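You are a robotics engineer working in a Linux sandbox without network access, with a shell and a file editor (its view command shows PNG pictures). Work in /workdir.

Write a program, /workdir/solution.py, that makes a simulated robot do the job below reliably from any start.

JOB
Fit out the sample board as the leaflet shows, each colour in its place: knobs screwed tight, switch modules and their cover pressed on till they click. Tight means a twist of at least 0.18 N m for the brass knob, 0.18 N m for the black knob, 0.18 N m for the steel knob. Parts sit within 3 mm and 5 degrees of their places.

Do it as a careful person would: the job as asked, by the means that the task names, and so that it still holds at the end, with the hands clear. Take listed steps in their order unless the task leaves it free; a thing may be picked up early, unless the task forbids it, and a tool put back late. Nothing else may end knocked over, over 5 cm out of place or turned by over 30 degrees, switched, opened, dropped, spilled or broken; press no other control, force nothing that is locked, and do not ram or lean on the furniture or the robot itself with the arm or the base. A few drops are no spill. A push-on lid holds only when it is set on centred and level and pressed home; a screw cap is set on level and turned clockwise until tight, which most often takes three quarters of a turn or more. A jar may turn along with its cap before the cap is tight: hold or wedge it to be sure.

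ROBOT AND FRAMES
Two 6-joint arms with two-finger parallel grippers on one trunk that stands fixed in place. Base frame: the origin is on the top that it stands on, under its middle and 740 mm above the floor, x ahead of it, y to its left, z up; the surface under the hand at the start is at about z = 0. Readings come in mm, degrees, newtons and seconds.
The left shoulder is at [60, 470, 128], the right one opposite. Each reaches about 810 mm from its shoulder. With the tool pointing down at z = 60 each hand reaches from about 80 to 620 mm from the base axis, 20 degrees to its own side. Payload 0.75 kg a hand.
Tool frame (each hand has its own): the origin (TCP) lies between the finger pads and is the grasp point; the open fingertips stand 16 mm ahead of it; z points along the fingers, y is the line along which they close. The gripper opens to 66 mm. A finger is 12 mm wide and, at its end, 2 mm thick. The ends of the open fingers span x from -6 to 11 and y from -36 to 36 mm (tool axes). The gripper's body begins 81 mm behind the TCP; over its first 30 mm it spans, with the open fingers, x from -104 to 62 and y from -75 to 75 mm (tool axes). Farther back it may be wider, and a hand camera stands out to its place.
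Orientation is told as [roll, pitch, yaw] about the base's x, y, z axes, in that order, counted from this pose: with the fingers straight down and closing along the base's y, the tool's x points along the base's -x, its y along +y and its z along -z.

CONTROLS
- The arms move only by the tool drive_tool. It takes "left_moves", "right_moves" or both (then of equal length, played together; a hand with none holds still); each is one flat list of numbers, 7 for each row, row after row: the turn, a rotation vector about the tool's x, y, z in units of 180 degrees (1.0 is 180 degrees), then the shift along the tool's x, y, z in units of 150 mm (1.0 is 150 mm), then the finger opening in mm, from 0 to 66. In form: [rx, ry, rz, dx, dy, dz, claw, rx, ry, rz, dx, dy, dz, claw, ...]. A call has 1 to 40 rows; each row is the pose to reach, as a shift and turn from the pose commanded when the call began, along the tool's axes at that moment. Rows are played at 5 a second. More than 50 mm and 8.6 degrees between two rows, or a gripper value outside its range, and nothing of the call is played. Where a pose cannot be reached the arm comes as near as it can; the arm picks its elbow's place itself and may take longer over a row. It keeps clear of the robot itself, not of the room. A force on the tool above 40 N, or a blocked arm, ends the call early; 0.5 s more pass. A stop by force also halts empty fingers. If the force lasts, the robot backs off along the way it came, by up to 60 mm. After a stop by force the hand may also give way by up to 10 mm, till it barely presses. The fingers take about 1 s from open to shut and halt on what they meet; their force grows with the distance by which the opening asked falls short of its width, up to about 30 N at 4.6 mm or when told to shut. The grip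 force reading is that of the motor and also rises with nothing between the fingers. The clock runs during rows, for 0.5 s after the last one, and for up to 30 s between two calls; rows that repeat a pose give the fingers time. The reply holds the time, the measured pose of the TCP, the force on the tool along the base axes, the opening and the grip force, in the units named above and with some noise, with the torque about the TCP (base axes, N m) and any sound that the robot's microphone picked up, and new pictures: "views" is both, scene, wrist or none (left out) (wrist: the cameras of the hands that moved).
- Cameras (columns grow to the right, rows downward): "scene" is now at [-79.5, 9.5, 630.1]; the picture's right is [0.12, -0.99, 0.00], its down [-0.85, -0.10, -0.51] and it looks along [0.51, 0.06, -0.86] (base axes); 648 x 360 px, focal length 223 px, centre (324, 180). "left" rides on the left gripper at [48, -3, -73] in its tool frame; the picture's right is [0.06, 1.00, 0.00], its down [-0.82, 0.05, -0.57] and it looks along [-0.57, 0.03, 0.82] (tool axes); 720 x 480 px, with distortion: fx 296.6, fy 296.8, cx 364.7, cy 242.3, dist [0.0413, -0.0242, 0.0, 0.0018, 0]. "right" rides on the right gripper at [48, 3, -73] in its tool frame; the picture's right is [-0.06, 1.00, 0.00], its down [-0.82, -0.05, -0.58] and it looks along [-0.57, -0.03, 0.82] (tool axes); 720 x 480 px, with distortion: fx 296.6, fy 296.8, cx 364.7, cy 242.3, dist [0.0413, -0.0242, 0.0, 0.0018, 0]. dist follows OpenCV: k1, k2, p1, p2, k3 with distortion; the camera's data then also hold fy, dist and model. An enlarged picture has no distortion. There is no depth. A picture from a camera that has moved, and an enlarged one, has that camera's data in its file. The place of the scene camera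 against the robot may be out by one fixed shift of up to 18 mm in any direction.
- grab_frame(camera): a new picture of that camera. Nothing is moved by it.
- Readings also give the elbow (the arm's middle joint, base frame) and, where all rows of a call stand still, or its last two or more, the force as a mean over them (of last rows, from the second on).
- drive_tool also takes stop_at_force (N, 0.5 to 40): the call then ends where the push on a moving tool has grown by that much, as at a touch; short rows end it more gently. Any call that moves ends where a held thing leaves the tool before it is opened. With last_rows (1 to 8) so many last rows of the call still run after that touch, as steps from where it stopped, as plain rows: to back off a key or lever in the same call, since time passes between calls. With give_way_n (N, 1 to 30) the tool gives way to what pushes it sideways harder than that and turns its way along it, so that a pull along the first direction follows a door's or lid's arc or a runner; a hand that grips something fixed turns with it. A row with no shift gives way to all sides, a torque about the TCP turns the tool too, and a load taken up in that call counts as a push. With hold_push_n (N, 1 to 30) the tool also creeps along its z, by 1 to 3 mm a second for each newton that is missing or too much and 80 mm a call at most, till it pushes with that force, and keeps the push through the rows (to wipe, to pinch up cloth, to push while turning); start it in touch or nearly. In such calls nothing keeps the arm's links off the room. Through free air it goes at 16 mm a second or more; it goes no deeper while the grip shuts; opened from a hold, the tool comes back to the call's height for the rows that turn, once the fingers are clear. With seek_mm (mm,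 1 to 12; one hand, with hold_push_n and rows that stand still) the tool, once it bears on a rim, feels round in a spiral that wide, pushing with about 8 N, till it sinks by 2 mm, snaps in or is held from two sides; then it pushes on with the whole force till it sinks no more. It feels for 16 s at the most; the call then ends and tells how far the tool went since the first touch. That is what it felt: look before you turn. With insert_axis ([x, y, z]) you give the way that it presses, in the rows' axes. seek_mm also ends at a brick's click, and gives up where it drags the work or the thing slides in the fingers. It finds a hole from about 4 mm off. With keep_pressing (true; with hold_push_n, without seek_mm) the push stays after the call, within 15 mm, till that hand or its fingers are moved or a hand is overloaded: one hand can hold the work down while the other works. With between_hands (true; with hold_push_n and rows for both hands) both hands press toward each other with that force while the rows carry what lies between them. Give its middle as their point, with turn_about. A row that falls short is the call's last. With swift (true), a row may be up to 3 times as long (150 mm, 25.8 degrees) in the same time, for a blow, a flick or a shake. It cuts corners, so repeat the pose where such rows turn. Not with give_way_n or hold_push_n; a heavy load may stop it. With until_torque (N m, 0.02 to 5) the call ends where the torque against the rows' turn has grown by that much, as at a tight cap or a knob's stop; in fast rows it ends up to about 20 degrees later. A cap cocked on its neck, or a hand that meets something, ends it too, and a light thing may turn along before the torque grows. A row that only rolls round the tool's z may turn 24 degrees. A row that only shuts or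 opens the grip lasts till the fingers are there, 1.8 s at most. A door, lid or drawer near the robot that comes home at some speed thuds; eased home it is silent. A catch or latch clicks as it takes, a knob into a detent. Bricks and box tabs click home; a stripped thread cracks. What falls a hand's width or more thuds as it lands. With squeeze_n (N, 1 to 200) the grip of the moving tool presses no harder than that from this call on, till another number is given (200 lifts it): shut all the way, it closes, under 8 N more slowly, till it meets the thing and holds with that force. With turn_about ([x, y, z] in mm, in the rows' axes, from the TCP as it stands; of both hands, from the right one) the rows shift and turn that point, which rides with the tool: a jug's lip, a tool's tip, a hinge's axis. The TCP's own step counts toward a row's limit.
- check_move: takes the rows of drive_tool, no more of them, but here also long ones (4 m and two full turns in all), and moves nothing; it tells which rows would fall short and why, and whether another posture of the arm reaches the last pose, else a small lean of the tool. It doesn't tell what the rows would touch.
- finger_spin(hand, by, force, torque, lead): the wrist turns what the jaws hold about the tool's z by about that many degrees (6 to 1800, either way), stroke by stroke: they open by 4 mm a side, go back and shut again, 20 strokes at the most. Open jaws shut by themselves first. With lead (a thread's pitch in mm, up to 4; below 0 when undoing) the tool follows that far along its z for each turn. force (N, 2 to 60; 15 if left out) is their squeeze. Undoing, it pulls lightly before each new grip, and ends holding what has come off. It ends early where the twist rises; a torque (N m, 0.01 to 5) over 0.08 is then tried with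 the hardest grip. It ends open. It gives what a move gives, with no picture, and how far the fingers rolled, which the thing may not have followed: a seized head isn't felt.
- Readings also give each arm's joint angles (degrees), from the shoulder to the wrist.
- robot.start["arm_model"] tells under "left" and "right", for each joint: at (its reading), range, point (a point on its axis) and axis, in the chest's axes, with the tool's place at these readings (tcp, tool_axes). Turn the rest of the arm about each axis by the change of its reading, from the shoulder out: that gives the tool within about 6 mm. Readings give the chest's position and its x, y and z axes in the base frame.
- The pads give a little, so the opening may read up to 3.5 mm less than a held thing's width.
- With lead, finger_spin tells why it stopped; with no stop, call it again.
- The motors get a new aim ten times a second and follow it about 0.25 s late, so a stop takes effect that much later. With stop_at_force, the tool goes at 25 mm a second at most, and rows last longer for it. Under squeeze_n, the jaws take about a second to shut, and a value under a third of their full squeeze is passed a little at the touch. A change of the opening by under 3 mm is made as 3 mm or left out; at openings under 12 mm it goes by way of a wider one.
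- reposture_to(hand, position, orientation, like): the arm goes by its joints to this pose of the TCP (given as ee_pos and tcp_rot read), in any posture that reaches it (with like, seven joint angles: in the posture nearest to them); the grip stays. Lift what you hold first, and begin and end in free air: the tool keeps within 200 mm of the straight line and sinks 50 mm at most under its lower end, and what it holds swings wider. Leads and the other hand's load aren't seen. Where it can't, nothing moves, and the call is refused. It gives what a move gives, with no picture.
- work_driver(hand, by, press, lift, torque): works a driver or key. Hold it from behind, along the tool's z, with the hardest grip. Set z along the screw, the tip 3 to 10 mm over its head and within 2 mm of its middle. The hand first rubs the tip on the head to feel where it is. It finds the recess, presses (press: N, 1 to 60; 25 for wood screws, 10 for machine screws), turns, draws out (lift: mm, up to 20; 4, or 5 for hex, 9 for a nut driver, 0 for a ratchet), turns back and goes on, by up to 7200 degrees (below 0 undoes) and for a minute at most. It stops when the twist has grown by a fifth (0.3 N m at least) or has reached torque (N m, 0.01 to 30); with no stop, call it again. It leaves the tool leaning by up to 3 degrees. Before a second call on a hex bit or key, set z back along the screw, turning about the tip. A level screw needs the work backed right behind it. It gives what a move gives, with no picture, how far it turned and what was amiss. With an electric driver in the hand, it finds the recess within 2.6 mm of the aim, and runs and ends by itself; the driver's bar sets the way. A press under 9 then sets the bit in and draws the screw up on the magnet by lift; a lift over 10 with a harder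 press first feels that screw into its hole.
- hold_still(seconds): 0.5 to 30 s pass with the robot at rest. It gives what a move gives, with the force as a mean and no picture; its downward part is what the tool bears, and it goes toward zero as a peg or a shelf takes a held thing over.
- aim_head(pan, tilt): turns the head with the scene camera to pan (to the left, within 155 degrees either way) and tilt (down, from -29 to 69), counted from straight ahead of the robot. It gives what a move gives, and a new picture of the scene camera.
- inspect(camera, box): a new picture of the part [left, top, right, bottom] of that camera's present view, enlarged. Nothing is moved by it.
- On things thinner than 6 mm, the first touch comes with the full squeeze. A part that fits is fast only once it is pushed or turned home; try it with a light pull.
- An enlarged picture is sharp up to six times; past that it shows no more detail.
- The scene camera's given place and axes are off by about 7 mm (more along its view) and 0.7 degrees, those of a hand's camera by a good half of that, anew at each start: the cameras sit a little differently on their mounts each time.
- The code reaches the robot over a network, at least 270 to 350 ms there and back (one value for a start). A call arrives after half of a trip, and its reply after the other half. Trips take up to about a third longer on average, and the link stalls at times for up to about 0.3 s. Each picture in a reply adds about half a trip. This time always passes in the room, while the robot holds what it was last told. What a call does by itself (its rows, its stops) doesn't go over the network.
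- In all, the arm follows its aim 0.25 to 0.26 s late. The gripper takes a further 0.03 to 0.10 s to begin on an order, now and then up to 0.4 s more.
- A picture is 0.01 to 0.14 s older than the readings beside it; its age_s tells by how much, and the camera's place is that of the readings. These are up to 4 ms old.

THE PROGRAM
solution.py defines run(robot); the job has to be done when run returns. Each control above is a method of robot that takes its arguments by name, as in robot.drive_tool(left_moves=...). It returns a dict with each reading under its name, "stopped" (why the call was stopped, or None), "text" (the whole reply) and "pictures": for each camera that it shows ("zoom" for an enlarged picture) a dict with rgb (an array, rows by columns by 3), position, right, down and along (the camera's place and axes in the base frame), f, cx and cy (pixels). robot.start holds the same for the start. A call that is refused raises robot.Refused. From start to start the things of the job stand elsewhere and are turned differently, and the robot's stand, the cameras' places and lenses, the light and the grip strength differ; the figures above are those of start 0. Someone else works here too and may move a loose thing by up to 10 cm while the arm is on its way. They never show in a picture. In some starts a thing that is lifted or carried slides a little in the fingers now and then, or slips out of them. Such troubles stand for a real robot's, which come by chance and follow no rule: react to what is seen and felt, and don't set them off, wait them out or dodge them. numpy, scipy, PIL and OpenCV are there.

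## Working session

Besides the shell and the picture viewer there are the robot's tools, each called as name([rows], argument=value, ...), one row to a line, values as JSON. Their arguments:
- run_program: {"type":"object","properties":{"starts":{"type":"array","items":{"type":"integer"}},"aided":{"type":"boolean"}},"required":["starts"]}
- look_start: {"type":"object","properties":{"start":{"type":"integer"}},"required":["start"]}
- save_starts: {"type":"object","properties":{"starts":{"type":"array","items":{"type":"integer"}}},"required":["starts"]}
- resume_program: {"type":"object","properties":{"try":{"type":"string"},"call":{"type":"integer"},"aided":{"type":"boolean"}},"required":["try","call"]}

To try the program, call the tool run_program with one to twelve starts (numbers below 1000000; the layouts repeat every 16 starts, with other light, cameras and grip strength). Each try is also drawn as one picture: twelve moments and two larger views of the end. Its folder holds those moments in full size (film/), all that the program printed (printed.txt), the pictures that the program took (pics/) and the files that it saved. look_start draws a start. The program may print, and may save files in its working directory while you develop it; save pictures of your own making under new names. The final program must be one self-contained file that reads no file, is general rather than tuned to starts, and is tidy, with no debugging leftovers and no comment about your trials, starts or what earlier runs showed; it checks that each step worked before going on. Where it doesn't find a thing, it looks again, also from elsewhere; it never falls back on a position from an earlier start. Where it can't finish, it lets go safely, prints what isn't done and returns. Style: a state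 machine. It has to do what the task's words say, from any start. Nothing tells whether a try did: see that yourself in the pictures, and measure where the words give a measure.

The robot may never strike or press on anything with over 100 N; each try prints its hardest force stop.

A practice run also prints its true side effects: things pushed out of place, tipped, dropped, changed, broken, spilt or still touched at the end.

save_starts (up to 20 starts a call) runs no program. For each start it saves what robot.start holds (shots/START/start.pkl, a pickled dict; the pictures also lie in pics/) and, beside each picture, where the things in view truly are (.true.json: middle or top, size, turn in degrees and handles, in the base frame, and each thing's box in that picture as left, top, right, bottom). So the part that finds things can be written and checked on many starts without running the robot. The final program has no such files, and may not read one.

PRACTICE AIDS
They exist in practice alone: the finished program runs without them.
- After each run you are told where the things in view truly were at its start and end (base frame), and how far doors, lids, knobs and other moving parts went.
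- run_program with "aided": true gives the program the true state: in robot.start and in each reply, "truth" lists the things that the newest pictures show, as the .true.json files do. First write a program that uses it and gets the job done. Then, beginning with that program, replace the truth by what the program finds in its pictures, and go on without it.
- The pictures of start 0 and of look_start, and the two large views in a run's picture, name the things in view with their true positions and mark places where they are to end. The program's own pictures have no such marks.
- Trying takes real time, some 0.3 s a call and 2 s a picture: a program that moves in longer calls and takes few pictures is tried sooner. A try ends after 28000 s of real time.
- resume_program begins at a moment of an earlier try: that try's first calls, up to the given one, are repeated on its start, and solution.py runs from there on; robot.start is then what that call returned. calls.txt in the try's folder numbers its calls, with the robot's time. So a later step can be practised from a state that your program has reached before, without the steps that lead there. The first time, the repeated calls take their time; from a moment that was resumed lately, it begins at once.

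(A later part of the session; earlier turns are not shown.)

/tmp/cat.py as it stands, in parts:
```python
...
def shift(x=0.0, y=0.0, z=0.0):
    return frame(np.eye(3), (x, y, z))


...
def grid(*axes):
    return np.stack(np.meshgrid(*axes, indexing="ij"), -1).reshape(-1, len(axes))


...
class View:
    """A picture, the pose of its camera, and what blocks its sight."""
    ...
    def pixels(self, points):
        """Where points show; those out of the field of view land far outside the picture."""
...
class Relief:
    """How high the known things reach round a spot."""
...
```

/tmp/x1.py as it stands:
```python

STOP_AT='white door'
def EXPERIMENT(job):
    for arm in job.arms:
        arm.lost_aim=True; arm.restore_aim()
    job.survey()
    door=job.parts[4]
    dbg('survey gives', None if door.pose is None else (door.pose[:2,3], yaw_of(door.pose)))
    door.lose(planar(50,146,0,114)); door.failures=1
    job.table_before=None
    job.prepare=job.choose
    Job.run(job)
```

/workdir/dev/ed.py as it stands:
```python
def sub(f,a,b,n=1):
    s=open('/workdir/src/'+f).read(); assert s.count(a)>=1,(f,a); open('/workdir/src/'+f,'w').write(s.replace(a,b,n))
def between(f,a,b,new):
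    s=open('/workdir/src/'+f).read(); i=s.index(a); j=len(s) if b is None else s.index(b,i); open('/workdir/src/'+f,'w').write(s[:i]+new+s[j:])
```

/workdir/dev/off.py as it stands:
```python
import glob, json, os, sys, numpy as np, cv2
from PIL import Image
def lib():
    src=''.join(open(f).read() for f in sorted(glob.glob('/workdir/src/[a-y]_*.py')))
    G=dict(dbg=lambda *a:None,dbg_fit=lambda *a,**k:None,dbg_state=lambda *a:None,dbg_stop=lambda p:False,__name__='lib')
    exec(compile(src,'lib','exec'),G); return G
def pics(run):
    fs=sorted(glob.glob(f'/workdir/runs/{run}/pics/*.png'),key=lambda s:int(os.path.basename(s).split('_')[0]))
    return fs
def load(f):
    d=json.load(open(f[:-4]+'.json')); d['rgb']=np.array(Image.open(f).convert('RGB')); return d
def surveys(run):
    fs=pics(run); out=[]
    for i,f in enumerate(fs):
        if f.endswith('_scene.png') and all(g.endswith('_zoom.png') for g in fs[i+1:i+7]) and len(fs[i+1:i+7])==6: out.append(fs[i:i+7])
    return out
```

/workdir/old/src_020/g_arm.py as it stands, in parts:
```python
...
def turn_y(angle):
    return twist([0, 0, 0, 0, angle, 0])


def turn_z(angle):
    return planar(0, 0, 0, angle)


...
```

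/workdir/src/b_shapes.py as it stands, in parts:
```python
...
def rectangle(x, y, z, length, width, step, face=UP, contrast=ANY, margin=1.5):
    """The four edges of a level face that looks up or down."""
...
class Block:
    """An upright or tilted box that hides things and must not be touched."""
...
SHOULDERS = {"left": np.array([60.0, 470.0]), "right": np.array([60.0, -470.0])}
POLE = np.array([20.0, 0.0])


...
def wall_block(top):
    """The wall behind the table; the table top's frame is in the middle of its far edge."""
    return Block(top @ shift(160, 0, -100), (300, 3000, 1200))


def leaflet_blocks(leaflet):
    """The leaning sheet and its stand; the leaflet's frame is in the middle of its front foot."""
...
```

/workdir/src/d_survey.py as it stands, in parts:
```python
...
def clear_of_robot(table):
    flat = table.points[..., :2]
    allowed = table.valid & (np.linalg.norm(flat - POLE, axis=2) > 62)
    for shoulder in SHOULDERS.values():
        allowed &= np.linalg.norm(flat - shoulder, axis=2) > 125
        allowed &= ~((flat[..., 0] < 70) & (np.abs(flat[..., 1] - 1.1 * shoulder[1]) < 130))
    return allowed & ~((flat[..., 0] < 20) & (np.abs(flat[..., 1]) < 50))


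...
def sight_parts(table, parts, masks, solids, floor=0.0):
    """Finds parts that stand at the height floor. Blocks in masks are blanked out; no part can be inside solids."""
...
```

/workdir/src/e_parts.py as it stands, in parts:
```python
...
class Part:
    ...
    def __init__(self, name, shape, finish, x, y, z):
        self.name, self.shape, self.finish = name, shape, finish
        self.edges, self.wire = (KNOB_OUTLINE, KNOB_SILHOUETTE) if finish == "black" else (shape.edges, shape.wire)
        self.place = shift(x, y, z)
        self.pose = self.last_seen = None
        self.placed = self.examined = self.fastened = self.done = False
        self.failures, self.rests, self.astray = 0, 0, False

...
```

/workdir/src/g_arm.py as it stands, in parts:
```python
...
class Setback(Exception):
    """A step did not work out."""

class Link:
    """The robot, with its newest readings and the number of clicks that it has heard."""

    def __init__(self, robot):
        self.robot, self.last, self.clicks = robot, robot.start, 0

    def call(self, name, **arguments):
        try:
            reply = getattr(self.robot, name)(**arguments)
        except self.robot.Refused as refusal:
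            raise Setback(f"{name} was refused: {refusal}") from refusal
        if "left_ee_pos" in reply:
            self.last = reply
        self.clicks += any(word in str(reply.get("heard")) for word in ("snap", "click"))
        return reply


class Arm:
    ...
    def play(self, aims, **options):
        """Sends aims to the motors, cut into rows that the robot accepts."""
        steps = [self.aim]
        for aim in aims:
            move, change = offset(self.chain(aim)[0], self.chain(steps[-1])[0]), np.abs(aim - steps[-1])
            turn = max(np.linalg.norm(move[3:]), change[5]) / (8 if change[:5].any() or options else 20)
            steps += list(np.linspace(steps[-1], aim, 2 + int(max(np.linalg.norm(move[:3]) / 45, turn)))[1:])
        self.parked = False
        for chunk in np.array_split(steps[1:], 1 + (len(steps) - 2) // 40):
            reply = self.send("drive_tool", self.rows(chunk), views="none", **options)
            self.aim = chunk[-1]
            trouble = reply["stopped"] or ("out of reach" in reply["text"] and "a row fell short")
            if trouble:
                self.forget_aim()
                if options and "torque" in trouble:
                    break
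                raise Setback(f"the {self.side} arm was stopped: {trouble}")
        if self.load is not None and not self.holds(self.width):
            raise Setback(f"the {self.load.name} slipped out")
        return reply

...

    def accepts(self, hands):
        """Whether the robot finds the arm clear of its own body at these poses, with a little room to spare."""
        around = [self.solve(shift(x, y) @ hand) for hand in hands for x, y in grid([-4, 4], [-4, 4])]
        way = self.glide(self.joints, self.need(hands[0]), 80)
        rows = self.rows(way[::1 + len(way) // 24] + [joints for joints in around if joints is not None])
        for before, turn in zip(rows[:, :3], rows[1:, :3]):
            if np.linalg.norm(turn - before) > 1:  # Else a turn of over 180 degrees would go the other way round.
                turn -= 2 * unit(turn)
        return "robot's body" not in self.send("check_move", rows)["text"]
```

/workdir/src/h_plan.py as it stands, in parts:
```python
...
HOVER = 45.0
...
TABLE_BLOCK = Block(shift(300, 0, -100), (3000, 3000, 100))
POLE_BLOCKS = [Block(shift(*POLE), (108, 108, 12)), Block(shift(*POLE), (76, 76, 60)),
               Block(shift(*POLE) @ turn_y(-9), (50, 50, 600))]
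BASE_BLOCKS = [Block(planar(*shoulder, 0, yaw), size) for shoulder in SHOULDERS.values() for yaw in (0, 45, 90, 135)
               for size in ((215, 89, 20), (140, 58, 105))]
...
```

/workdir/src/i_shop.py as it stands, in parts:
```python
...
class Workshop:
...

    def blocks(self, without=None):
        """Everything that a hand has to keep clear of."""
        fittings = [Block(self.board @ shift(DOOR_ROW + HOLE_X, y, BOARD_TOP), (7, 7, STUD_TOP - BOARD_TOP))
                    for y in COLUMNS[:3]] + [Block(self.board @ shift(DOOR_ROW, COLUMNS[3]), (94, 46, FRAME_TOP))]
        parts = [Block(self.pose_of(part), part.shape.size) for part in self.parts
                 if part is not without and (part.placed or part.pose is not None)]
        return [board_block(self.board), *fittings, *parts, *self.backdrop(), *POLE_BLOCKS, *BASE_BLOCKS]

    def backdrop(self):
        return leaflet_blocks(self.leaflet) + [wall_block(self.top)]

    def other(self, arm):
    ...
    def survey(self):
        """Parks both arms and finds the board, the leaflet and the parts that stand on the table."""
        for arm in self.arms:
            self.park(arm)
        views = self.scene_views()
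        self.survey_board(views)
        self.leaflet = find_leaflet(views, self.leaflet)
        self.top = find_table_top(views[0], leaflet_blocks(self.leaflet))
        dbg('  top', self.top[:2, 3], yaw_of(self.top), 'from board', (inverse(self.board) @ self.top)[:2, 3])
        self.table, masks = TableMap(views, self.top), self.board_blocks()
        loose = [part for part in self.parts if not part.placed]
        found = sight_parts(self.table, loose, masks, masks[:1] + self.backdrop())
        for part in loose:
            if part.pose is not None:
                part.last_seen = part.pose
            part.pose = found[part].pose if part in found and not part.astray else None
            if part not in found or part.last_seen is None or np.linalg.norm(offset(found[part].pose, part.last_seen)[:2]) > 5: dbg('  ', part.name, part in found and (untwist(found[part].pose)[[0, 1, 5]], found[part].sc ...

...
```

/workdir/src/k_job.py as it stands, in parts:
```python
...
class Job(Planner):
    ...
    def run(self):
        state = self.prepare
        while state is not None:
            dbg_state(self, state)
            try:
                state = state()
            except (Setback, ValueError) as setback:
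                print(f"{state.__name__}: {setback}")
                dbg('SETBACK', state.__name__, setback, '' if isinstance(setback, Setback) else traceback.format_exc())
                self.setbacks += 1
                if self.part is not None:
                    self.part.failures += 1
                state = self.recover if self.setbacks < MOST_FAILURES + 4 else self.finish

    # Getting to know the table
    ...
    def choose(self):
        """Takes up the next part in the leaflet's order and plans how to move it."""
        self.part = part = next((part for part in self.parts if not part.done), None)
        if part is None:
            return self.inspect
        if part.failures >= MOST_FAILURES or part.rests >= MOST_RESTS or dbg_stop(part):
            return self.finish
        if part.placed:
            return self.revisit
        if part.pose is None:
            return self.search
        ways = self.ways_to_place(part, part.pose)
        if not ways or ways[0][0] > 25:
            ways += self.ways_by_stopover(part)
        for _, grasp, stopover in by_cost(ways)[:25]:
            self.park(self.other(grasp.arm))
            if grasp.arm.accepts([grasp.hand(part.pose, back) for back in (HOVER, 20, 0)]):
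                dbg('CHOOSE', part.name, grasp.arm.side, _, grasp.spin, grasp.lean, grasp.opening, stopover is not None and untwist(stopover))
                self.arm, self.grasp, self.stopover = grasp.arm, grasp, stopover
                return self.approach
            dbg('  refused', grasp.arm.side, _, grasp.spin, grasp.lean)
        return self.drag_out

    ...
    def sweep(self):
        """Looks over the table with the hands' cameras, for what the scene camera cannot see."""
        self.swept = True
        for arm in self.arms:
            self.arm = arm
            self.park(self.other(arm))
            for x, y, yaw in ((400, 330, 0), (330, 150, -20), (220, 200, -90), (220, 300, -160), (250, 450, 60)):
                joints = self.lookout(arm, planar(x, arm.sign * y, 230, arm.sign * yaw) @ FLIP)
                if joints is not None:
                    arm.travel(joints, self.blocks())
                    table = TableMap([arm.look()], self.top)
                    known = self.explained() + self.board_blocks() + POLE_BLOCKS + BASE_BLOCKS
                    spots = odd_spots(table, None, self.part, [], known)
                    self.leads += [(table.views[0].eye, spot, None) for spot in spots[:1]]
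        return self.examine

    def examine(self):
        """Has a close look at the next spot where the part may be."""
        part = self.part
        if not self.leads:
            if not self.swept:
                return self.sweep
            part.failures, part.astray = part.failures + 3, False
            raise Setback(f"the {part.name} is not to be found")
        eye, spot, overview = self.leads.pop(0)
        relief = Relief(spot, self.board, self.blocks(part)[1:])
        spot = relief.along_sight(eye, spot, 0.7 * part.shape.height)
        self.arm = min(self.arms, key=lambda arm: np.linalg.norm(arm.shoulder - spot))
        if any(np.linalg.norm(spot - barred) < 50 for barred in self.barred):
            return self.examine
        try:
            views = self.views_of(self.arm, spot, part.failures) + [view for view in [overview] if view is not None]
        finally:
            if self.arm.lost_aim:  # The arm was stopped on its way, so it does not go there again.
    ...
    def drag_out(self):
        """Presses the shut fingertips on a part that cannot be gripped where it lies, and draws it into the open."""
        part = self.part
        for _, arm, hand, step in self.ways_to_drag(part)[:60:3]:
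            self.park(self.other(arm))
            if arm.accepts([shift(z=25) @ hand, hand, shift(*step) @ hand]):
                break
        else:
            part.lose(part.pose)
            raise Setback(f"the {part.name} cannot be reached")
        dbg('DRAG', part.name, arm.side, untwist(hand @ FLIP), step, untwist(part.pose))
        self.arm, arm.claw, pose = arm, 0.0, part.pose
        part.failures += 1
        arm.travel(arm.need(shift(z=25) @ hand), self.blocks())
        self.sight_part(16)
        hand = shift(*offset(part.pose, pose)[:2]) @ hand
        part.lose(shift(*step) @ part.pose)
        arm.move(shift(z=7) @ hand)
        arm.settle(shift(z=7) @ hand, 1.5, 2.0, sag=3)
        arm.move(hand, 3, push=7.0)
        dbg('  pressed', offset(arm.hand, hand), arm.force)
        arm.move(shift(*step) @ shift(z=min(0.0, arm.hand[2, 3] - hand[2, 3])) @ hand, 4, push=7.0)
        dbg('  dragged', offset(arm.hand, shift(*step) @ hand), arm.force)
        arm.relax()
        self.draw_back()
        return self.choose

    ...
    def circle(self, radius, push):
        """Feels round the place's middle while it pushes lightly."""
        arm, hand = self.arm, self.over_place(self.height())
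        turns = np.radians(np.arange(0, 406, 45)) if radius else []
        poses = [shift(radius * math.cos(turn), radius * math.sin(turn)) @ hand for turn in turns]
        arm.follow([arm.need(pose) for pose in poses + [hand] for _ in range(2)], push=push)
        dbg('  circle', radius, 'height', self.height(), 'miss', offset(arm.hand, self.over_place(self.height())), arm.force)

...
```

resume_program(try="030_start115", call=285, aided=true)

```text
start 115: the program ran to its end; ended at 1233 s after 352 calls; force stops 0; side effects: none; picture: runs/032_start115/film.png
truly, at the start (base frame, mm): marble sample middle [460.0, -344.0, 10.0], turned 71.0 degrees; granite sample middle [235.0, -469.0, 10.0], turned -176.0 degrees; limestone sample middle [122.0, -330.0, 10.0], turned -174.0 degrees; terrazzo sample middle [322.0, -429.0, 10.0], turned 47.0 degrees; blue door sample middle [50.0, 146.0, 9.0], turned 24.0 degrees; white door sample middle [437.0, 244.0, 9.0], turned -90.0 degrees; green door sample middle [374.0, 375.0, 9.0], turned -48.0 degrees; brass knob middle [215.0, 274.0, 13.0], turned -17.0 degrees; black knob middle [159.0, 215.0, 13.0], turned -48.0 degrees; steel knob middle [414.0, 141.0, 13.0], turned -86.0 degrees; switch module middle [296.0, -357.0, 14.0], turned 72.0 degrees; switch module middle [39.0, -228.0, 14.0], turned -30.0 degrees; switch cover middle [416.0, -148.0, 5.0], turned -179.0 degrees; sample board middle [260.0, -65.0, 23.0], turned -90.0 degrees; leaflet middle [554.0, -65.0, 133.0], turned -90.0 degrees
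truly, at the end (base frame, mm): marble sample middle [194.0, 60.0, 31.0], turned -180.0 degrees; granite sample middle [194.0, -25.0, 31.0], turned -180.0 degrees; limestone sample middle [194.0, -110.0, 31.0], turned 90.0 degrees; terrazzo sample middle [194.0, -195.0, 31.0], turned 90.0 degrees; blue door sample middle [74.0, 64.0, 9.0], turned 22.0 degrees; white door sample middle [437.0, 244.0, 9.0], turned -90.0 degrees; green door sample middle [374.0, 375.0, 9.0], turned -48.0 degrees; brass knob middle [215.0, 274.0, 13.0], turned -17.0 degrees; black knob middle [159.0, 215.0, 13.0], turned -48.0 degrees; steel knob middle [414.0, 141.0, 13.0], turned -86.0 degrees; switch module middle [296.0, -357.0, 14.0], turned 72.0 degrees; switch module middle [39.0, -228.0, 14.0], turned -30.0 degrees; switch cover middle [416.0, -148.0, 5.0], turned -179.0 degrees
examine: the blue door is not to be found
take: the left arm was stopped: a row fell short
examine: the blue door is not to be found
Not done: blue door, white door, green door, brass knob, black knob, steel knob, far switch module, near switch module, switch cover
```

```bash
cd /workdir && cp old/solution_030.py solution.py && cut -c1-210 runs/032_start115/trace.txt | grep -v "STATE examine" | head -90
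```

```text
 249   501 survey board still [-0.05 0.21 0.36 0.12 0.12 -0.02] 0.89
 249   501   top [659.41 -60.81] 0.31 from board [406.73 0.36]
 249   501    blue door ([66.35 63.38 111.89] 1.50)
 249   501 survey gives ([66.35 63.38] 111.89)
 249   501 STATE choose terrazzo sample
 249   501 STATE search blue door
 256   501 survey board still [-0.06 0.21 0.35 0.12 0.12 -0.02] 0.89
 256   501   top [659.93 -60.56] 0.35 from board [407.25 0.60]
 256   501    blue door ([66.35 63.39 111.89] 1.50)
 260   501   leads [66.00 76.00] [402.00 2.00] [50.00 146.00] [116.00 -150.00]
 261   501   travel left short -6.52 1 None None
 265   529   travel left short -6.91 1 None None
 269   536   travel left short -4.20 3 40 0
 272   543      fallen 0 [66.88 63.13 1.42] 0 0.95 -1.33 415 -58.67
 272   543      fallen 0 [66.89 63.15 1.44] 0 0.95 -1.33 413 -58.68
 272   543      fallen 0 [66.94 63.13 1.36] 0 0.93 -1.35 405 -58.77
 272   543      fallen 0 [66.88 63.11 1.39] 0 0.95 -1.33 414 -58.66
 272   543   examined [67.76 77.10 12.00] -> [66.90 63.10 10.42] yaw 111.97 tilt 0.22 0.95 -1.33 415
 273   543   travel left short -2.92 1 None None
 277   555   travel left short -12.66 1 None None
 281   561   travel left short -10.10 1 None None
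 284   566      fallen 0 [402.87 -25.80 5.45] 10 0.38 0.23 193 1.32
 284   566      fallen 0 [404.95 -25.60 7.74] 14 0.35 0.23 187 1.43
 284   566      fallen 0 [404.09 13.30 9.20] 17 0.36 0.26 181 2.21
 284   566      fallen 0 [403.18 26.59 6.36] 13 0.33 0.19 153 0.93
 284   566      fallen 0 [401.86 -27.15 6.41] 0 0.35 0.15 189 6.35
 284   566   examined [408.20 2.12 12.00] -> [401.44 13.36 17.80] yaw 90.53 tilt 17.10 0.36 0.26 181
 285   566   travel left short -2.81 3 80 0
 289   580   travel left short -6.13 1 None None
 293   586   travel left short -14.38 3 40 0
 296   593      fallen 0 [51.32 100.76 1.25] 1 0.35 0.32 196 0.76
 296   593      fallen 0 [50.21 103.27 1.77] 2 0.34 0.31 189 -0.14
 296   593      fallen 0 [75.12 101.46 -1.68] 7 0.33 0.00 185 -6.97
 296   593      fallen 0 [78.82 107.36 0.17] 10 0.30 -0.03 168 -7.93
 296   593      fallen 0 [51.76 100.04 1.28] 0 0.34 0.31 190 1.24
 296   593   examined [50.00 146.00 12.00] -> [51.48 100.84 10.25] yaw 112.03 tilt 1.11 0.35 0.32 196
 296   593   travel left short -22.91 1 None None
 298   602   travel right short -18.00 1 None None
 302   609   travel right short -22.18 1 None None
 306   614   travel right short -14.70 1 None None
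 309   620      fallen 0 [104.96 -179.17 -9.55] 9 0.21 -0.34 107 -13.06
 309   620      fallen 0 [107.94 -177.02 -10.15] 14 0.24 -0.60 120 -19.91
 309   620      fallen 0 [108.82 -139.17 -12.70] 14 0.30 -0.60 165 -21.03
 309   620      fallen 0 [104.09 -171.12 -7.85] 8 0.21 -0.30 114 -12.10
 309   620      fallen 0 [105.40 -175.36 -9.78] 0 0.22 -0.17 122 -9.78
 309   620   examined [118.42 -151.88 12.00] -> [105.40 -175.37 -0.78] yaw 90.11 tilt 0.01 0.22 -0.17 122
 309   620 STATE sweep blue door
 309   620   travel right short -16.53 1 None None
 311   630   travel left short -127.97 1 None None
 315   635   travel left short -108.32 1 None None
 319   641   travel left short -133.56 1 None None
 323   648   travel left short -138.03 1 None None
 327   657   travel left short -123.58 1 None None
 330   668   travel left short -126.51 1 None None
 332   675   travel right short -85.09 1 None None
 336   680   travel right short -88.07 1 None None
 340   686   travel right short -130.22 1 None None
 344   693   travel right short -137.52 1 None None
 348   700   travel right short -123.58 1 None None
 351   712   travel right short -127.13 1 None None
 353   718   travel left short -5.64 1 None None
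 357   726   travel left short -10.65 1 None None
 361   731   travel left short -3.40 1 None None
 364   737      fallen 0 [420.76 74.76 -11.49] 8 0.22 -0.40 85 -14.83
 364   737      fallen 0 [421.79 65.79 -11.04] 10 0.25 -0.42 93 -16.11
 364   737      fallen 0 [423.40 55.09 -11.70] 15 0.26 -0.55 99 -20.07
 364   737      fallen 0 [400.05 62.62 19.78] 16 0.33 -0.17 123 13.40
 364   737      fallen 0 [418.85 75.59 -9.20] 0 0.22 -0.13 93 -9.22
 364   737   examined [411.64 60.83 12.00] -> [418.85 75.59 -0.20] yaw 90.01 tilt 0.03 0.22 -0.13 93
 365   737   travel left short -6.37 2 0 0
 369   750   travel left short -7.69 1 None None
 373   757   travel left short -4.11 3 40 0
 376   764      fallen 0 [66.66 63.10 1.48] 0 0.91 -1.36 377 -58.63
 376   764      fallen 0 [66.63 63.09 1.47] 0 0.90 -1.36 374 -58.60
 376   764      fallen 0 [66.67 63.12 1.50] 0 0.91 -1.36 379 -58.64
 376   764      fallen 0 [66.66 63.14 1.54] 0 0.91 -1.36 373 -58.61
 376   764      fallen 0 [66.65 63.07 1.45] 0 0.91 -1.36 377 -58.60
 376   764   examined [52.22 89.71 12.00] -> [66.68 63.08 10.49] yaw 111.82 tilt 0.24 0.91 -1.36 379
 376   764   travel left short -27.72 1 None None
 378   773   travel right short -2.00 2 0 0
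 382   782   travel right short -1.12 1 None None
 386   787   travel right short -10.10 1 None None
 389   793      fallen 0 [425.42 -44.23 -9.21] 22 0.31 -0.55 129 -21.81
 389   793      fallen 0 [422.67 -38.30 -8.77] 19 0.32 -0.58 121 -22.00
 389   793      fallen 0 [421.19 -39.34 -4.74] 17 0.35 -0.29 134 -16.03
 389   793      fallen 0 [419.77 -38.39 -6.86] 13 0.33 -0.36 136 -17.27
 389   793      fallen 0 [419.75 -42.16 -7.39] 0 0.32 0.08 146 -7.46
 389   793   examined [415.71 -52.59 12.00] -> [419.75 -42.15 1.61] yaw 89.24 tilt 0.10 0.32 0.08 146
 389   793   travel right short -15.89 1 None None
 391   803   travel left short -2.00 1 None None
```

```bash
cd /workdir && cut -c1-260 runs/032_start115/trace.txt | grep -v "STATE examine\|fallen\|travel .* short\|examined" | sed -n 12,60p; python3 - <<'P'
import pickle,glob,os
from PIL import Image
R='/workdir/runs/032_start115/'
fs=sorted(glob.glob(R+'pics/*_left.png'),key=lambda s:int(os.path.basename(s).split('_')[0]))
print([os.path.basename(f) for f in fs][:12])
z=sorted(glob.glob(R+'pics/*_zoom.png'),key=lambda s:int(os.path.basename(s).split('_')[0]))
W=Image.new('RGB',(1440,960))
for i,f in enumerate(fs[:3]): W.paste(Image.open(f).convert('RGB'),(i%2*720,i//2*480))
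W.paste(Image.open(z[12]).convert('RGB').resize((720,400)),(720,480)); W.save('/tmp/m.png')
P
```

```text
 402   824 SETBACK examine the blue door is not to be found 
 402   824 STATE recover blue door
 406   835 STATE choose blue door
 406   835 STATE search blue door
 414   840 survey board still [-0.04 0.21 0.32 0.11 0.12 -0.02] 0.89
 414   840   top [659.95 -60.54] 0.35 from board [407.27 0.62]
 414   840    blue door ([66.35 63.38 111.89] 1.50)
 414   840 STATE choose blue door
 415   840 CHOOSE blue door left 56.39 0 (0 30) 66.00 [185.60 59.65 41.00 0.00 0.00 0.51]
 415   840 STATE approach blue door
 419   862   see blue door [0.14 -0.84 1.82 0.14 0.09 0.13] 0.94 0.94 82
 422   866   see blue door [-0.06 0.14 -0.33 0.05 0.06 -0.10] 0.97 0.97 85
 422   866 STATE take blue door
 423   868    settle 0 [-0.85 -2.20 2.47 -0.66 0.13 0.06] [0.10 0.20 0.10 -0.61 0.23 0.80]
 424   870    settle 1 [0.31 0.02 -0.38 -0.19 -0.07 0.38] [0.13 -0.08 -0.11 -1.01 0.00 1.42]
 425   872    >> drive_tool None left hand out of reach, approached as far as the arm can: row 3 (row 3: the arm would meet the robot's body; short by 6.0 mm and 1.0 degrees)
 425   872 SETBACK take the left arm was stopped: a row fell short 
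 425   872 STATE recover blue door
 430   880 STATE choose blue door
 430   880 STATE search blue door
 439   891 survey board still [-0.04 0.21 0.33 0.12 0.13 -0.03] 0.90
 439   891   top [659.70 -60.71] 0.33 from board [407.02 0.44]
 443   891   leads [66.00 76.00] [402.00 -4.00] [66.41 62.72] [116.00 -146.00]
 494  1014 STATE sweep blue door
 587  1217 SETBACK examine the blue door is not to be found 
 587  1217 STATE recover blue door
 591  1227 STATE choose blue door
 591  1227 STATE finish blue door
['354_left.png', '358_left.png', '363_left.png', '367_left.png', '371_left.png', '376_left.png', '380_left.png', '384_left.png', '388_left.png', '408_left.png', '412_left.png', '416_left.png']
```

View /tmp/m.png

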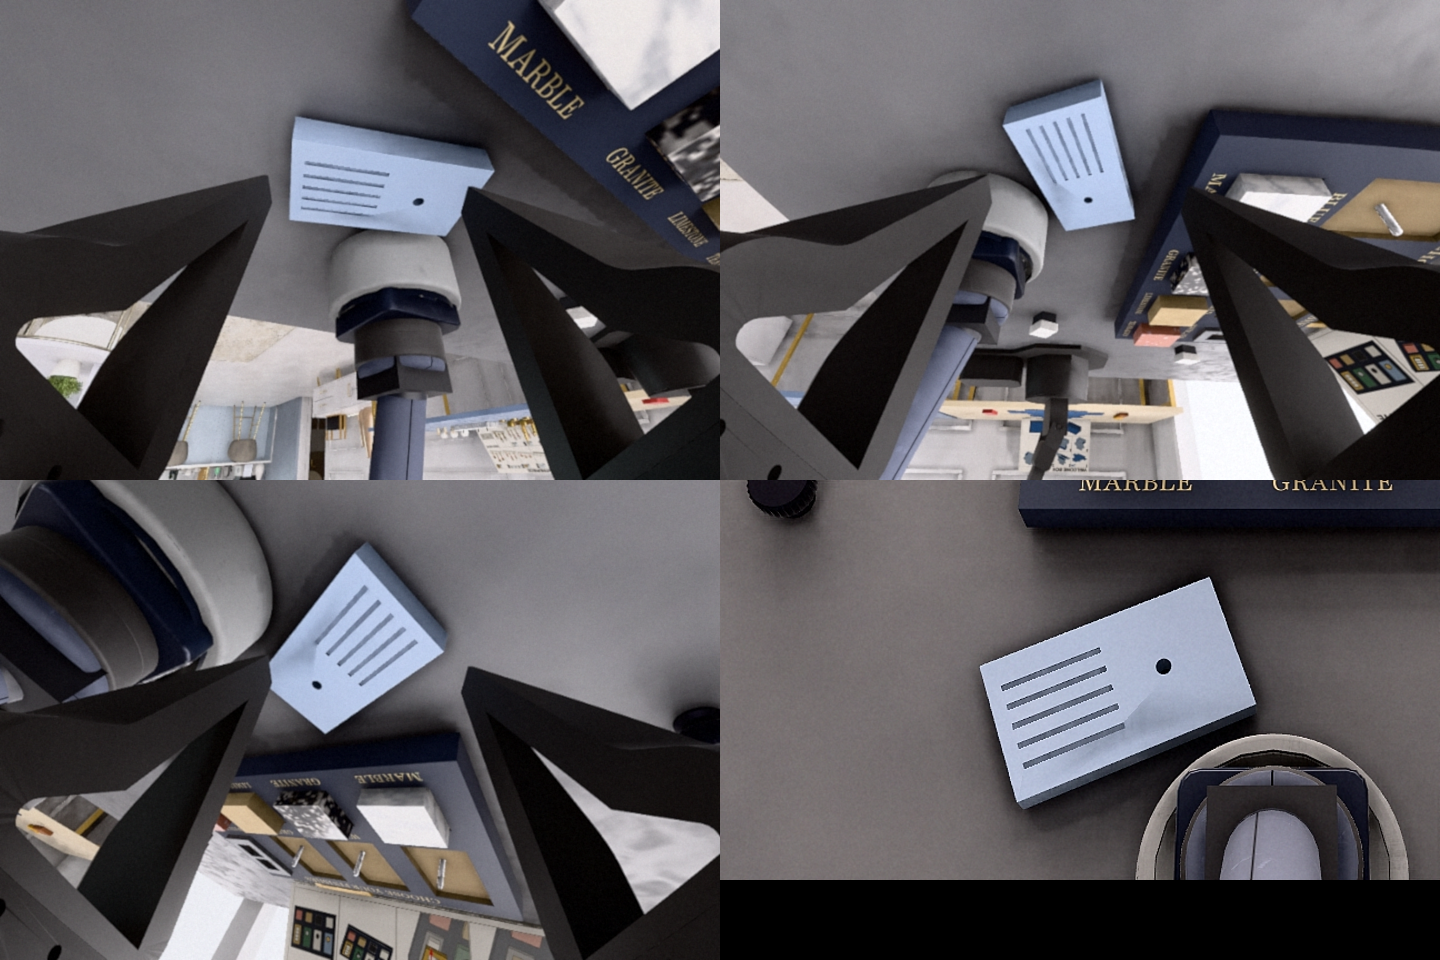

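```bash
cd /workdir/dev && cat > w3.py <<'P'
from off import *
import pickle
globals().update(lib())
L=pickle.load(open('/workdir/runs/032_start115/log.pkl','rb'))
F=[f for f in L['fits'] if f['tag']=='fallen'][:4]
fs=pics('032_start115'); off=len(fs)-L['pics']; print(len(fs),L['pics'])
views=[]
for f in F:
    p=dict(f['pic']); p['rgb']=load(fs[p['index']+off])['rgb']; views.append(View(p,f['cam']))
cx,cy=float(sys.argv[1]),float(sys.argv[2])
ims=[]
for v in views:
    im=v.rgb.copy()
    for r,z,c in eval(sys.argv[3]):
        for q in v.pixels(circle(0,z,r,120,(0,1),(0,1)).point+[cx,cy,0]): cv2.circle(im,tuple(int(round(x)) for x in q),1,c,-1)
    for s,z,c in eval(sys.argv[4]):
        for q in v.pixels(rectangle(cx,cy,z,s,s,3).point): cv2.circle(im,tuple(int(round(x)) for x in q),1,c,-1)
    ims.append(cv2.resize(im,(720,480)))
Image.fromarray(np.vstack([np.hstack(ims[:2]),np.hstack(ims[2:])])).save('/tmp/m.png')
P
python3 w3.py 12 0 "[(46,0,(255,0,0)),(46,40,(0,255,0))]" "[(62,62,(255,255,0))]"
```

```text
106 106
```

View /tmp/m.png

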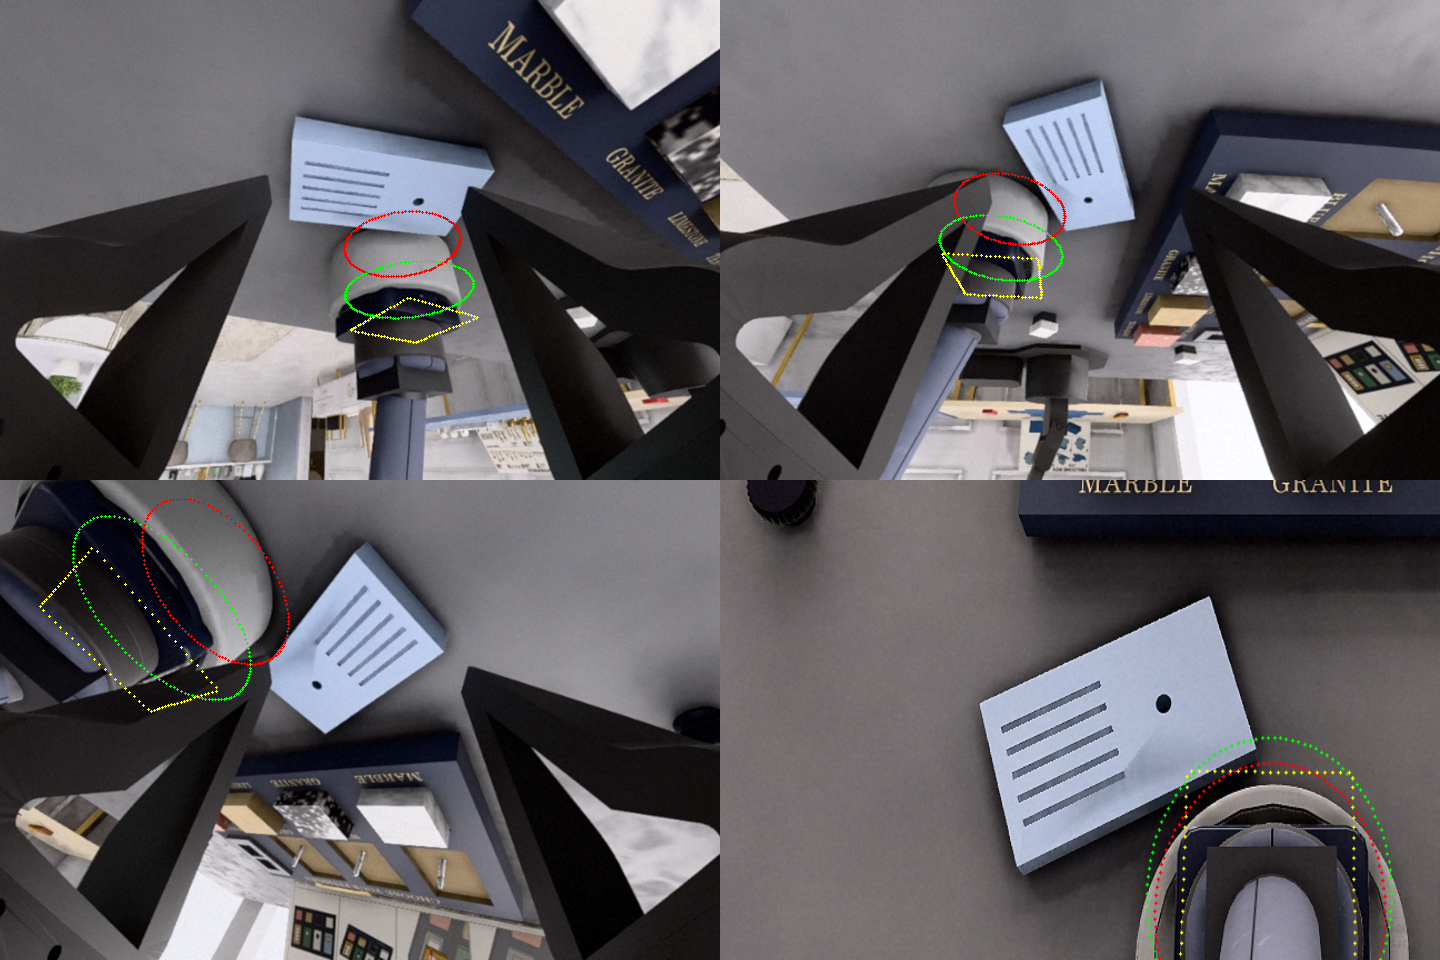

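```bash
cd /workdir/dev && python3 w3.py -7 0 "[(50,0,(255,0,0)),(51,36,(0,255,0)),(35,95,(255,0,255)),(20,200,(0,255,255)),(20,300,(0,255,255))]" "[(68,58,(255,255,0)),(45,130,(255,128,0))]"; python3 - <<'P'
import pickle,glob,numpy as np
for r in sorted(glob.glob('/workdir/runs/0[23][169]_start*/log.pkl'))[-26:]:
    L=pickle.load(open(r,'rb'))
    if L['board'] is not None:
        b=L['board'][:2,3]; print(np.round((b-[10,35]+25)%50-25).astype(int),end=' ')
P
```

```text
106 106
[-2  2] [-9  1] [2 7] [5 0] [ 4 -3] [7 2] [-9  2] [ 1 -2] [3 6] [-2  3] [-4 -2] [ 1 -3] [1 2] [ 1 -2] [-4  1] [ 0 -1] [2 7] [-2  4] [-2 -1] [2 0] [-5 -1] [-9  1] [4 1] [ 2 -5] [4 2] [-10   3] 
```

View /tmp/m.png

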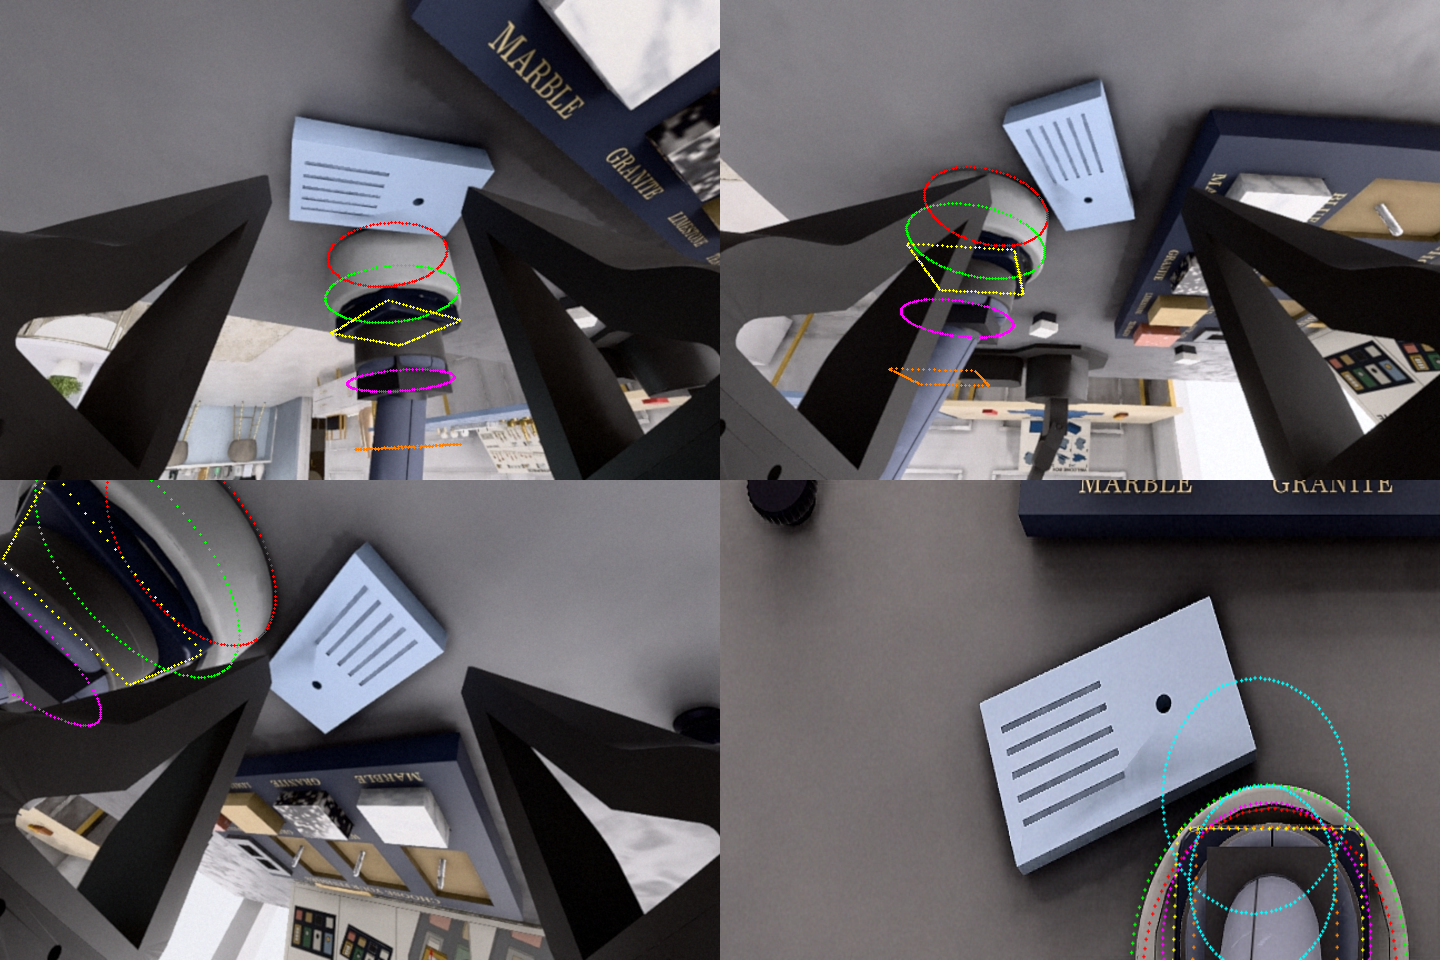

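```bash
cd /workdir/dev && grep -n "POLE" ../src/*.py | cut -c1-170 && python3 - <<'P'
from ed import *
sub('b_shapes.py','POLE = np.array([20.0, 0.0])\n','')
sub('d_survey.py','np.linalg.norm(flat - POLE, axis=2) > 62','np.linalg.norm(flat, axis=2) > 64')
between('h_plan.py','POLE_BLOCKS = ','BASE_BLOCKS','''POLE_BLOCKS = [*(Block(turn_z(yaw), (108, 45, 40)) for yaw in (0, 45, 90, 135)), Block(shift(), (78, 78, 95)),
               Block(shift(20) @ turn_y(-9), (50, 50, 600))]
''')
sub('i_shop.py','''    def blocks(self, without=None):
        """Everything that a hand has to keep clear of."""
        fittings''','''    def things(self, without=None):
        """The blocks of the board, its fittings, the parts and the leaflet."""
        fittings''')
sub('i_shop.py','''*parts, *self.backdrop(), *POLE_BLOCKS, *BASE_BLOCKS]

    def backdrop(self):
        return leaflet_blocks(self.leaflet) + [wall_block(self.top)]
''','''*parts, *leaflet_blocks(self.leaflet)]

    def blocks(self, without=None):
        """Everything that a hand has to keep clear of."""
        return [*self.things(without), wall_block(self.top), *POLE_BLOCKS, *BASE_BLOCKS]
''')
sub('i_shop.py','''        found = sight_parts(self.table, loose, masks, masks[:1] + self.backdrop())''',
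'''        found = sight_parts(self.table, loose, masks, [masks[0], *leaflet_blocks(self.leaflet), wall_block(self.top)])''')
sub('k_job.py','Relief(spot, self.board, self.blocks(part)[1:])','Relief(spot, self.board, self.things(part)[1:])')
sub('g_arm.py','''class Link:''','''class Cramped(Setback):
    """The robot cut a move short to keep clear of itself."""


class Link:''')
sub('g_arm.py','''                raise Setback(f"the {self.side} arm was stopped: {trouble}")''','''                raise (Setback if reply["stopped"] else Cramped)(f"the {self.side} arm was stopped: {trouble}")''')
sub('g_arm.py','def accepts(self, hands):','def accepts(self, hands, room=4.0):')
sub('g_arm.py','with a little room to spare','with some room to spare')
sub('g_arm.py','for x, y in grid([-4, 4], [-4, 4])]','for x, y in room * grid([-1, 1], [-1, 1])]')
sub('e_parts.py','self.failures, self.rests, self.astray = 0, 0, False','self.failures, self.rests, self.room, self.astray = 0, 0, 4.0, False')
sub('k_job.py','''                    self.part.failures += 1
''','''                    self.part.failures += 1
                    self.part.room += 6 * isinstance(setback, Cramped)
''')
sub('k_job.py','for back in (HOVER, 20, 0)]):','for back in (HOVER, 20, 0)], part.room):')
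sub('k_job.py','shift(*step) @ hand]):','shift(*step) @ hand], part.room):')
P
cd /workdir; bash dev/resume.sh 031_start115 240 choose /tmp/x1.py
```

```text
../src/b_shapes.py:208:POLE = np.array([20.0, 0.0])
../src/d_survey.py:214:    allowed = table.valid & (np.linalg.norm(flat - POLE, axis=2) > 62)
../src/h_plan.py:8:POLE_BLOCKS = [Block(shift(*POLE), (108, 108, 12)), Block(shift(*POLE), (76, 76, 60)),
../src/h_plan.py:9:               Block(shift(*POLE) @ turn_y(-9), (50, 50, 600))]
../src/i_shop.py:24:        return [board_block(self.board), *fittings, *parts, *self.backdrop(), *POLE_BLOCKS, *BASE_BLOCKS]
../src/j_plan.py:17:        blocks = leaflet_blocks(self.leaflet) + POLE_BLOCKS
../src/k_job.py:105:                    known = self.explained() + self.board_blocks() + POLE_BLOCKS + BASE_BLOCKS
2589 ../solution.py(240, 'choose')
```

resume_program(try="030_start115", call=285, aided=true)

```text
start 115: the program ran to its end; ended at 815 s after 182 calls; force stops 0; side effects: none; picture: runs/033_start115/film.png
truly, at the start (base frame, mm): marble sample middle [460.0, -344.0, 10.0], turned 71.0 degrees; granite sample middle [235.0, -469.0, 10.0], turned -176.0 degrees; limestone sample middle [122.0, -330.0, 10.0], turned -174.0 degrees; terrazzo sample middle [322.0, -429.0, 10.0], turned 47.0 degrees; blue door sample middle [50.0, 146.0, 9.0], turned 24.0 degrees; white door sample middle [437.0, 244.0, 9.0], turned -90.0 degrees; green door sample middle [374.0, 375.0, 9.0], turned -48.0 degrees; brass knob middle [215.0, 274.0, 13.0], turned -17.0 degrees; black knob middle [159.0, 215.0, 13.0], turned -48.0 degrees; steel knob middle [414.0, 141.0, 13.0], turned -86.0 degrees; switch module middle [296.0, -357.0, 14.0],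 turned 72.0 degrees; switch module middle [39.0, -228.0, 14.0], turned -30.0 degrees; switch cover middle [416.0, -148.0, 5.0], turned -179.0 degrees; sample board middle [260.0, -65.0, 23.0], turned -90.0 degrees; leaflet middle [554.0, -65.0, 133.0], turned -90.0 degrees
truly, at the end (base frame, mm): marble sample middle [194.0, 60.0, 31.0], turned -180.0 degrees; granite sample middle [194.0, -25.0, 31.0], turned -180.0 degrees; limestone sample middle [194.0, -110.0, 31.0], turned 90.0 degrees; terrazzo sample middle [194.0, -195.0, 31.0], turned 90.0 degrees; blue door sample middle [300.0, 60.0, 30.0], turned -90.0 degrees; white door sample middle [437.0, 244.0, 9.0], turned -90.0 degrees; green door sample middle [374.0, 375.0, 9.0], turned -48.0 degrees; brass knob middle [215.0, 274.0, 13.0], turned -17.0 degrees; black knob middle [159.0, 215.0, 13.0], turned -48.0 degrees; steel knob middle [414.0, 141.0, 13.0], turned -86.0 degrees; switch module middle [296.0, -357.0, 14.0], turned 72.0 degrees; switch module middle [39.0, -228.0, 14.0], turned -30.0 degrees; switch cover middle [416.0, -148.0, 5.0], turned -179.0 degrees
take: the left arm was stopped: a row fell short
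Not done: white door, green door, brass knob, black knob, steel knob, far switch module, near switch module, switch cover
```

```bash
cd /workdir && cut -c1-230 runs/033_start115/trace.txt | grep -v "STATE examine\|fallen\|travel .* short\|settle\|  top" | head -70
```

```text
 249   501 survey board still [-0.05 0.21 0.34 0.12 0.12 -0.03] 0.90
 249   501    blue door ([66.36 63.39 111.89] 1.49)
 249   501 survey gives ([66.36 63.39] 111.89)
 249   501 STATE choose terrazzo sample
 249   501 STATE search blue door
 256   501 survey board still [-0.07 0.22 0.37 0.12 0.12 -0.02] 0.89
 256   501    blue door ([66.36 63.38 111.89] 1.50)
 259   501   leads [68.00 68.00] [402.00 0.00] [50.00 146.00]
 271   540   examined [69.79 68.99 12.00] -> [66.43 62.97 9.95] yaw 112.07 tilt 0.31 0.97 0.95 441
 271   540 STATE choose blue door
 272   540 CHOOSE blue door left 56.86 0 (0 30) 66.00 [185.60 59.65 41.00 0.00 0.00 0.51]
 272   540 STATE approach blue door
 276   560   see blue door [0.06 -0.29 1.06 0.10 0.06 -0.07] 0.95 0.95 88
 279   564   see blue door [-0.10 -0.12 -0.07 0.03 0.03 -0.02] 0.93 0.93 86
 279   564 STATE take blue door
 282   569    >> drive_tool None left hand out of reach, approached as far as the arm can: row 3 (row 3: the arm would meet the robot's body; short by 4.0 mm and 0.0 degrees)
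 282   569 SETBACK take the left arm was stopped: a row fell short 
 282   569 STATE recover blue door
 287   578 STATE choose blue door
 287   578 STATE search blue door
 296   589 survey board still [-0.06 0.21 0.35 0.12 0.12 -0.03] 0.89
 300   589   leads [68.00 68.00] [402.00 0.00] [66.34 62.55] [116.00 -156.00]
 312   620   examined [69.79 68.99 12.00] -> [67.35 63.30 10.21] yaw 112.25 tilt 1.20 0.86 0.86 369
 312   620 STATE choose blue door
 313   620   refused left 56.70 0 (0 30)
 314   620   refused left 56.91 0 (0 30)
 315   620   refused left 59.18 0 (0 30)
 316   620   refused left 69.39 0 (0 30)
 317   620   refused left 70.75 0 (0 30)
 318   620   refused left 72.93 0 (0 30)
 319   620   refused left 73.22 0 (0 30)
 320   620   refused left 73.92 0 (0 30)
 321   620   refused left 76.39 0 (0 30)
 322   620   refused left 78.11 0 (0 30)
 323   620   refused left 85.80 0 (0 30)
 324   620   refused left 91.60 0 (0 30)
 325   620   refused left 93.60 0 (8 30)
 326   620   refused left 99.40 0 (8 30)
 326   620 STATE drag_out blue door
 327   620 DRAG blue door left [71.52 70.32 33.07 -15.69 27.18 58.57] [0.00 90.00 0.00] [67.52 63.39 1.21 0.00 0.00 112.25]
 330   637   see blue door [-1.22 -0.12 0.65 -0.00 -0.01 -0.36] 0.90 0.90 66
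 332   642   pressed [-1.66 2.04 1.40 0.09 0.30 -0.16] [-0.30 6.70 16.80]
 333   650   dragged [0.06 -3.40 1.70 -0.54 0.07 -0.07] [-0.60 -3.50 5.80]
 336   656 STATE choose blue door
 336   656 STATE search blue door
 344   661 survey board still [-0.05 0.21 0.34 0.11 0.12 -0.03] 0.90
 344   661    blue door ([67.36 103.52 112.04] 1.49)
 348   661   leads [66.00 100.00] [402.00 0.00] [66.30 153.27] [116.00 -156.00]
 360   694   examined [67.76 101.42 12.00] -> [67.80 103.03 10.01] yaw 112.23 tilt 0.48 0.99 0.95 472
 360   694 STATE choose blue door
 361   694 CHOOSE blue door left 34.37 0 (0 20) 66.00 [185.60 59.65 41.00 0.00 0.00 0.51]
 361   694 STATE approach blue door
 364   711   see blue door [-0.07 -0.11 0.36 -0.01 0.02 -0.16] 0.96 0.96 117
 367   715   see blue door [-0.24 -0.01 -0.02 -0.02 -0.02 -0.00] 0.95 0.95 116
 367   715 STATE take blue door
 370   722   grip 55.20 31.00
 371   724 STATE set_down blue door
 375   740   held change [0.27 -0.00 -0.93 -0.01 -0.31 0.09] 0.96 0.92 117
 375   740   board [0.14 -0.07 0.11 -0.06 -0.09 0.04] 0.87 187 [0.22 0.20 0.27 0.11 0.12 0.07]
 377   744   set down [0.28 0.54 0.96 0.14 0.07 -0.31]
 381   751 STATE choose blue door
 382   751 CHOOSE blue door left 0.00 0 (0 0) 66.00 False
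 382   751 STATE approach blue door
 385   756   see blue door [-0.08 0.17 1.24 0.01 0.05 -0.04] 0.96 0.96 117
 388   759   see blue door [-0.07 -0.22 -0.04 0.01 0.02 -0.00] 0.98 0.98 120
 388   759 STATE take blue door
 391   766   grip 55.20 30.60
 394   769   held change [-0.09 -0.01 -0.83 -0.07 -0.22 -0.19] 0.96 0.96 117
 394   769 STATE bring blue door
 397   774   held change [-0.00 -0.02 0.05 -0.04 -0.08 -0.03] 0.95 0.95 116
```

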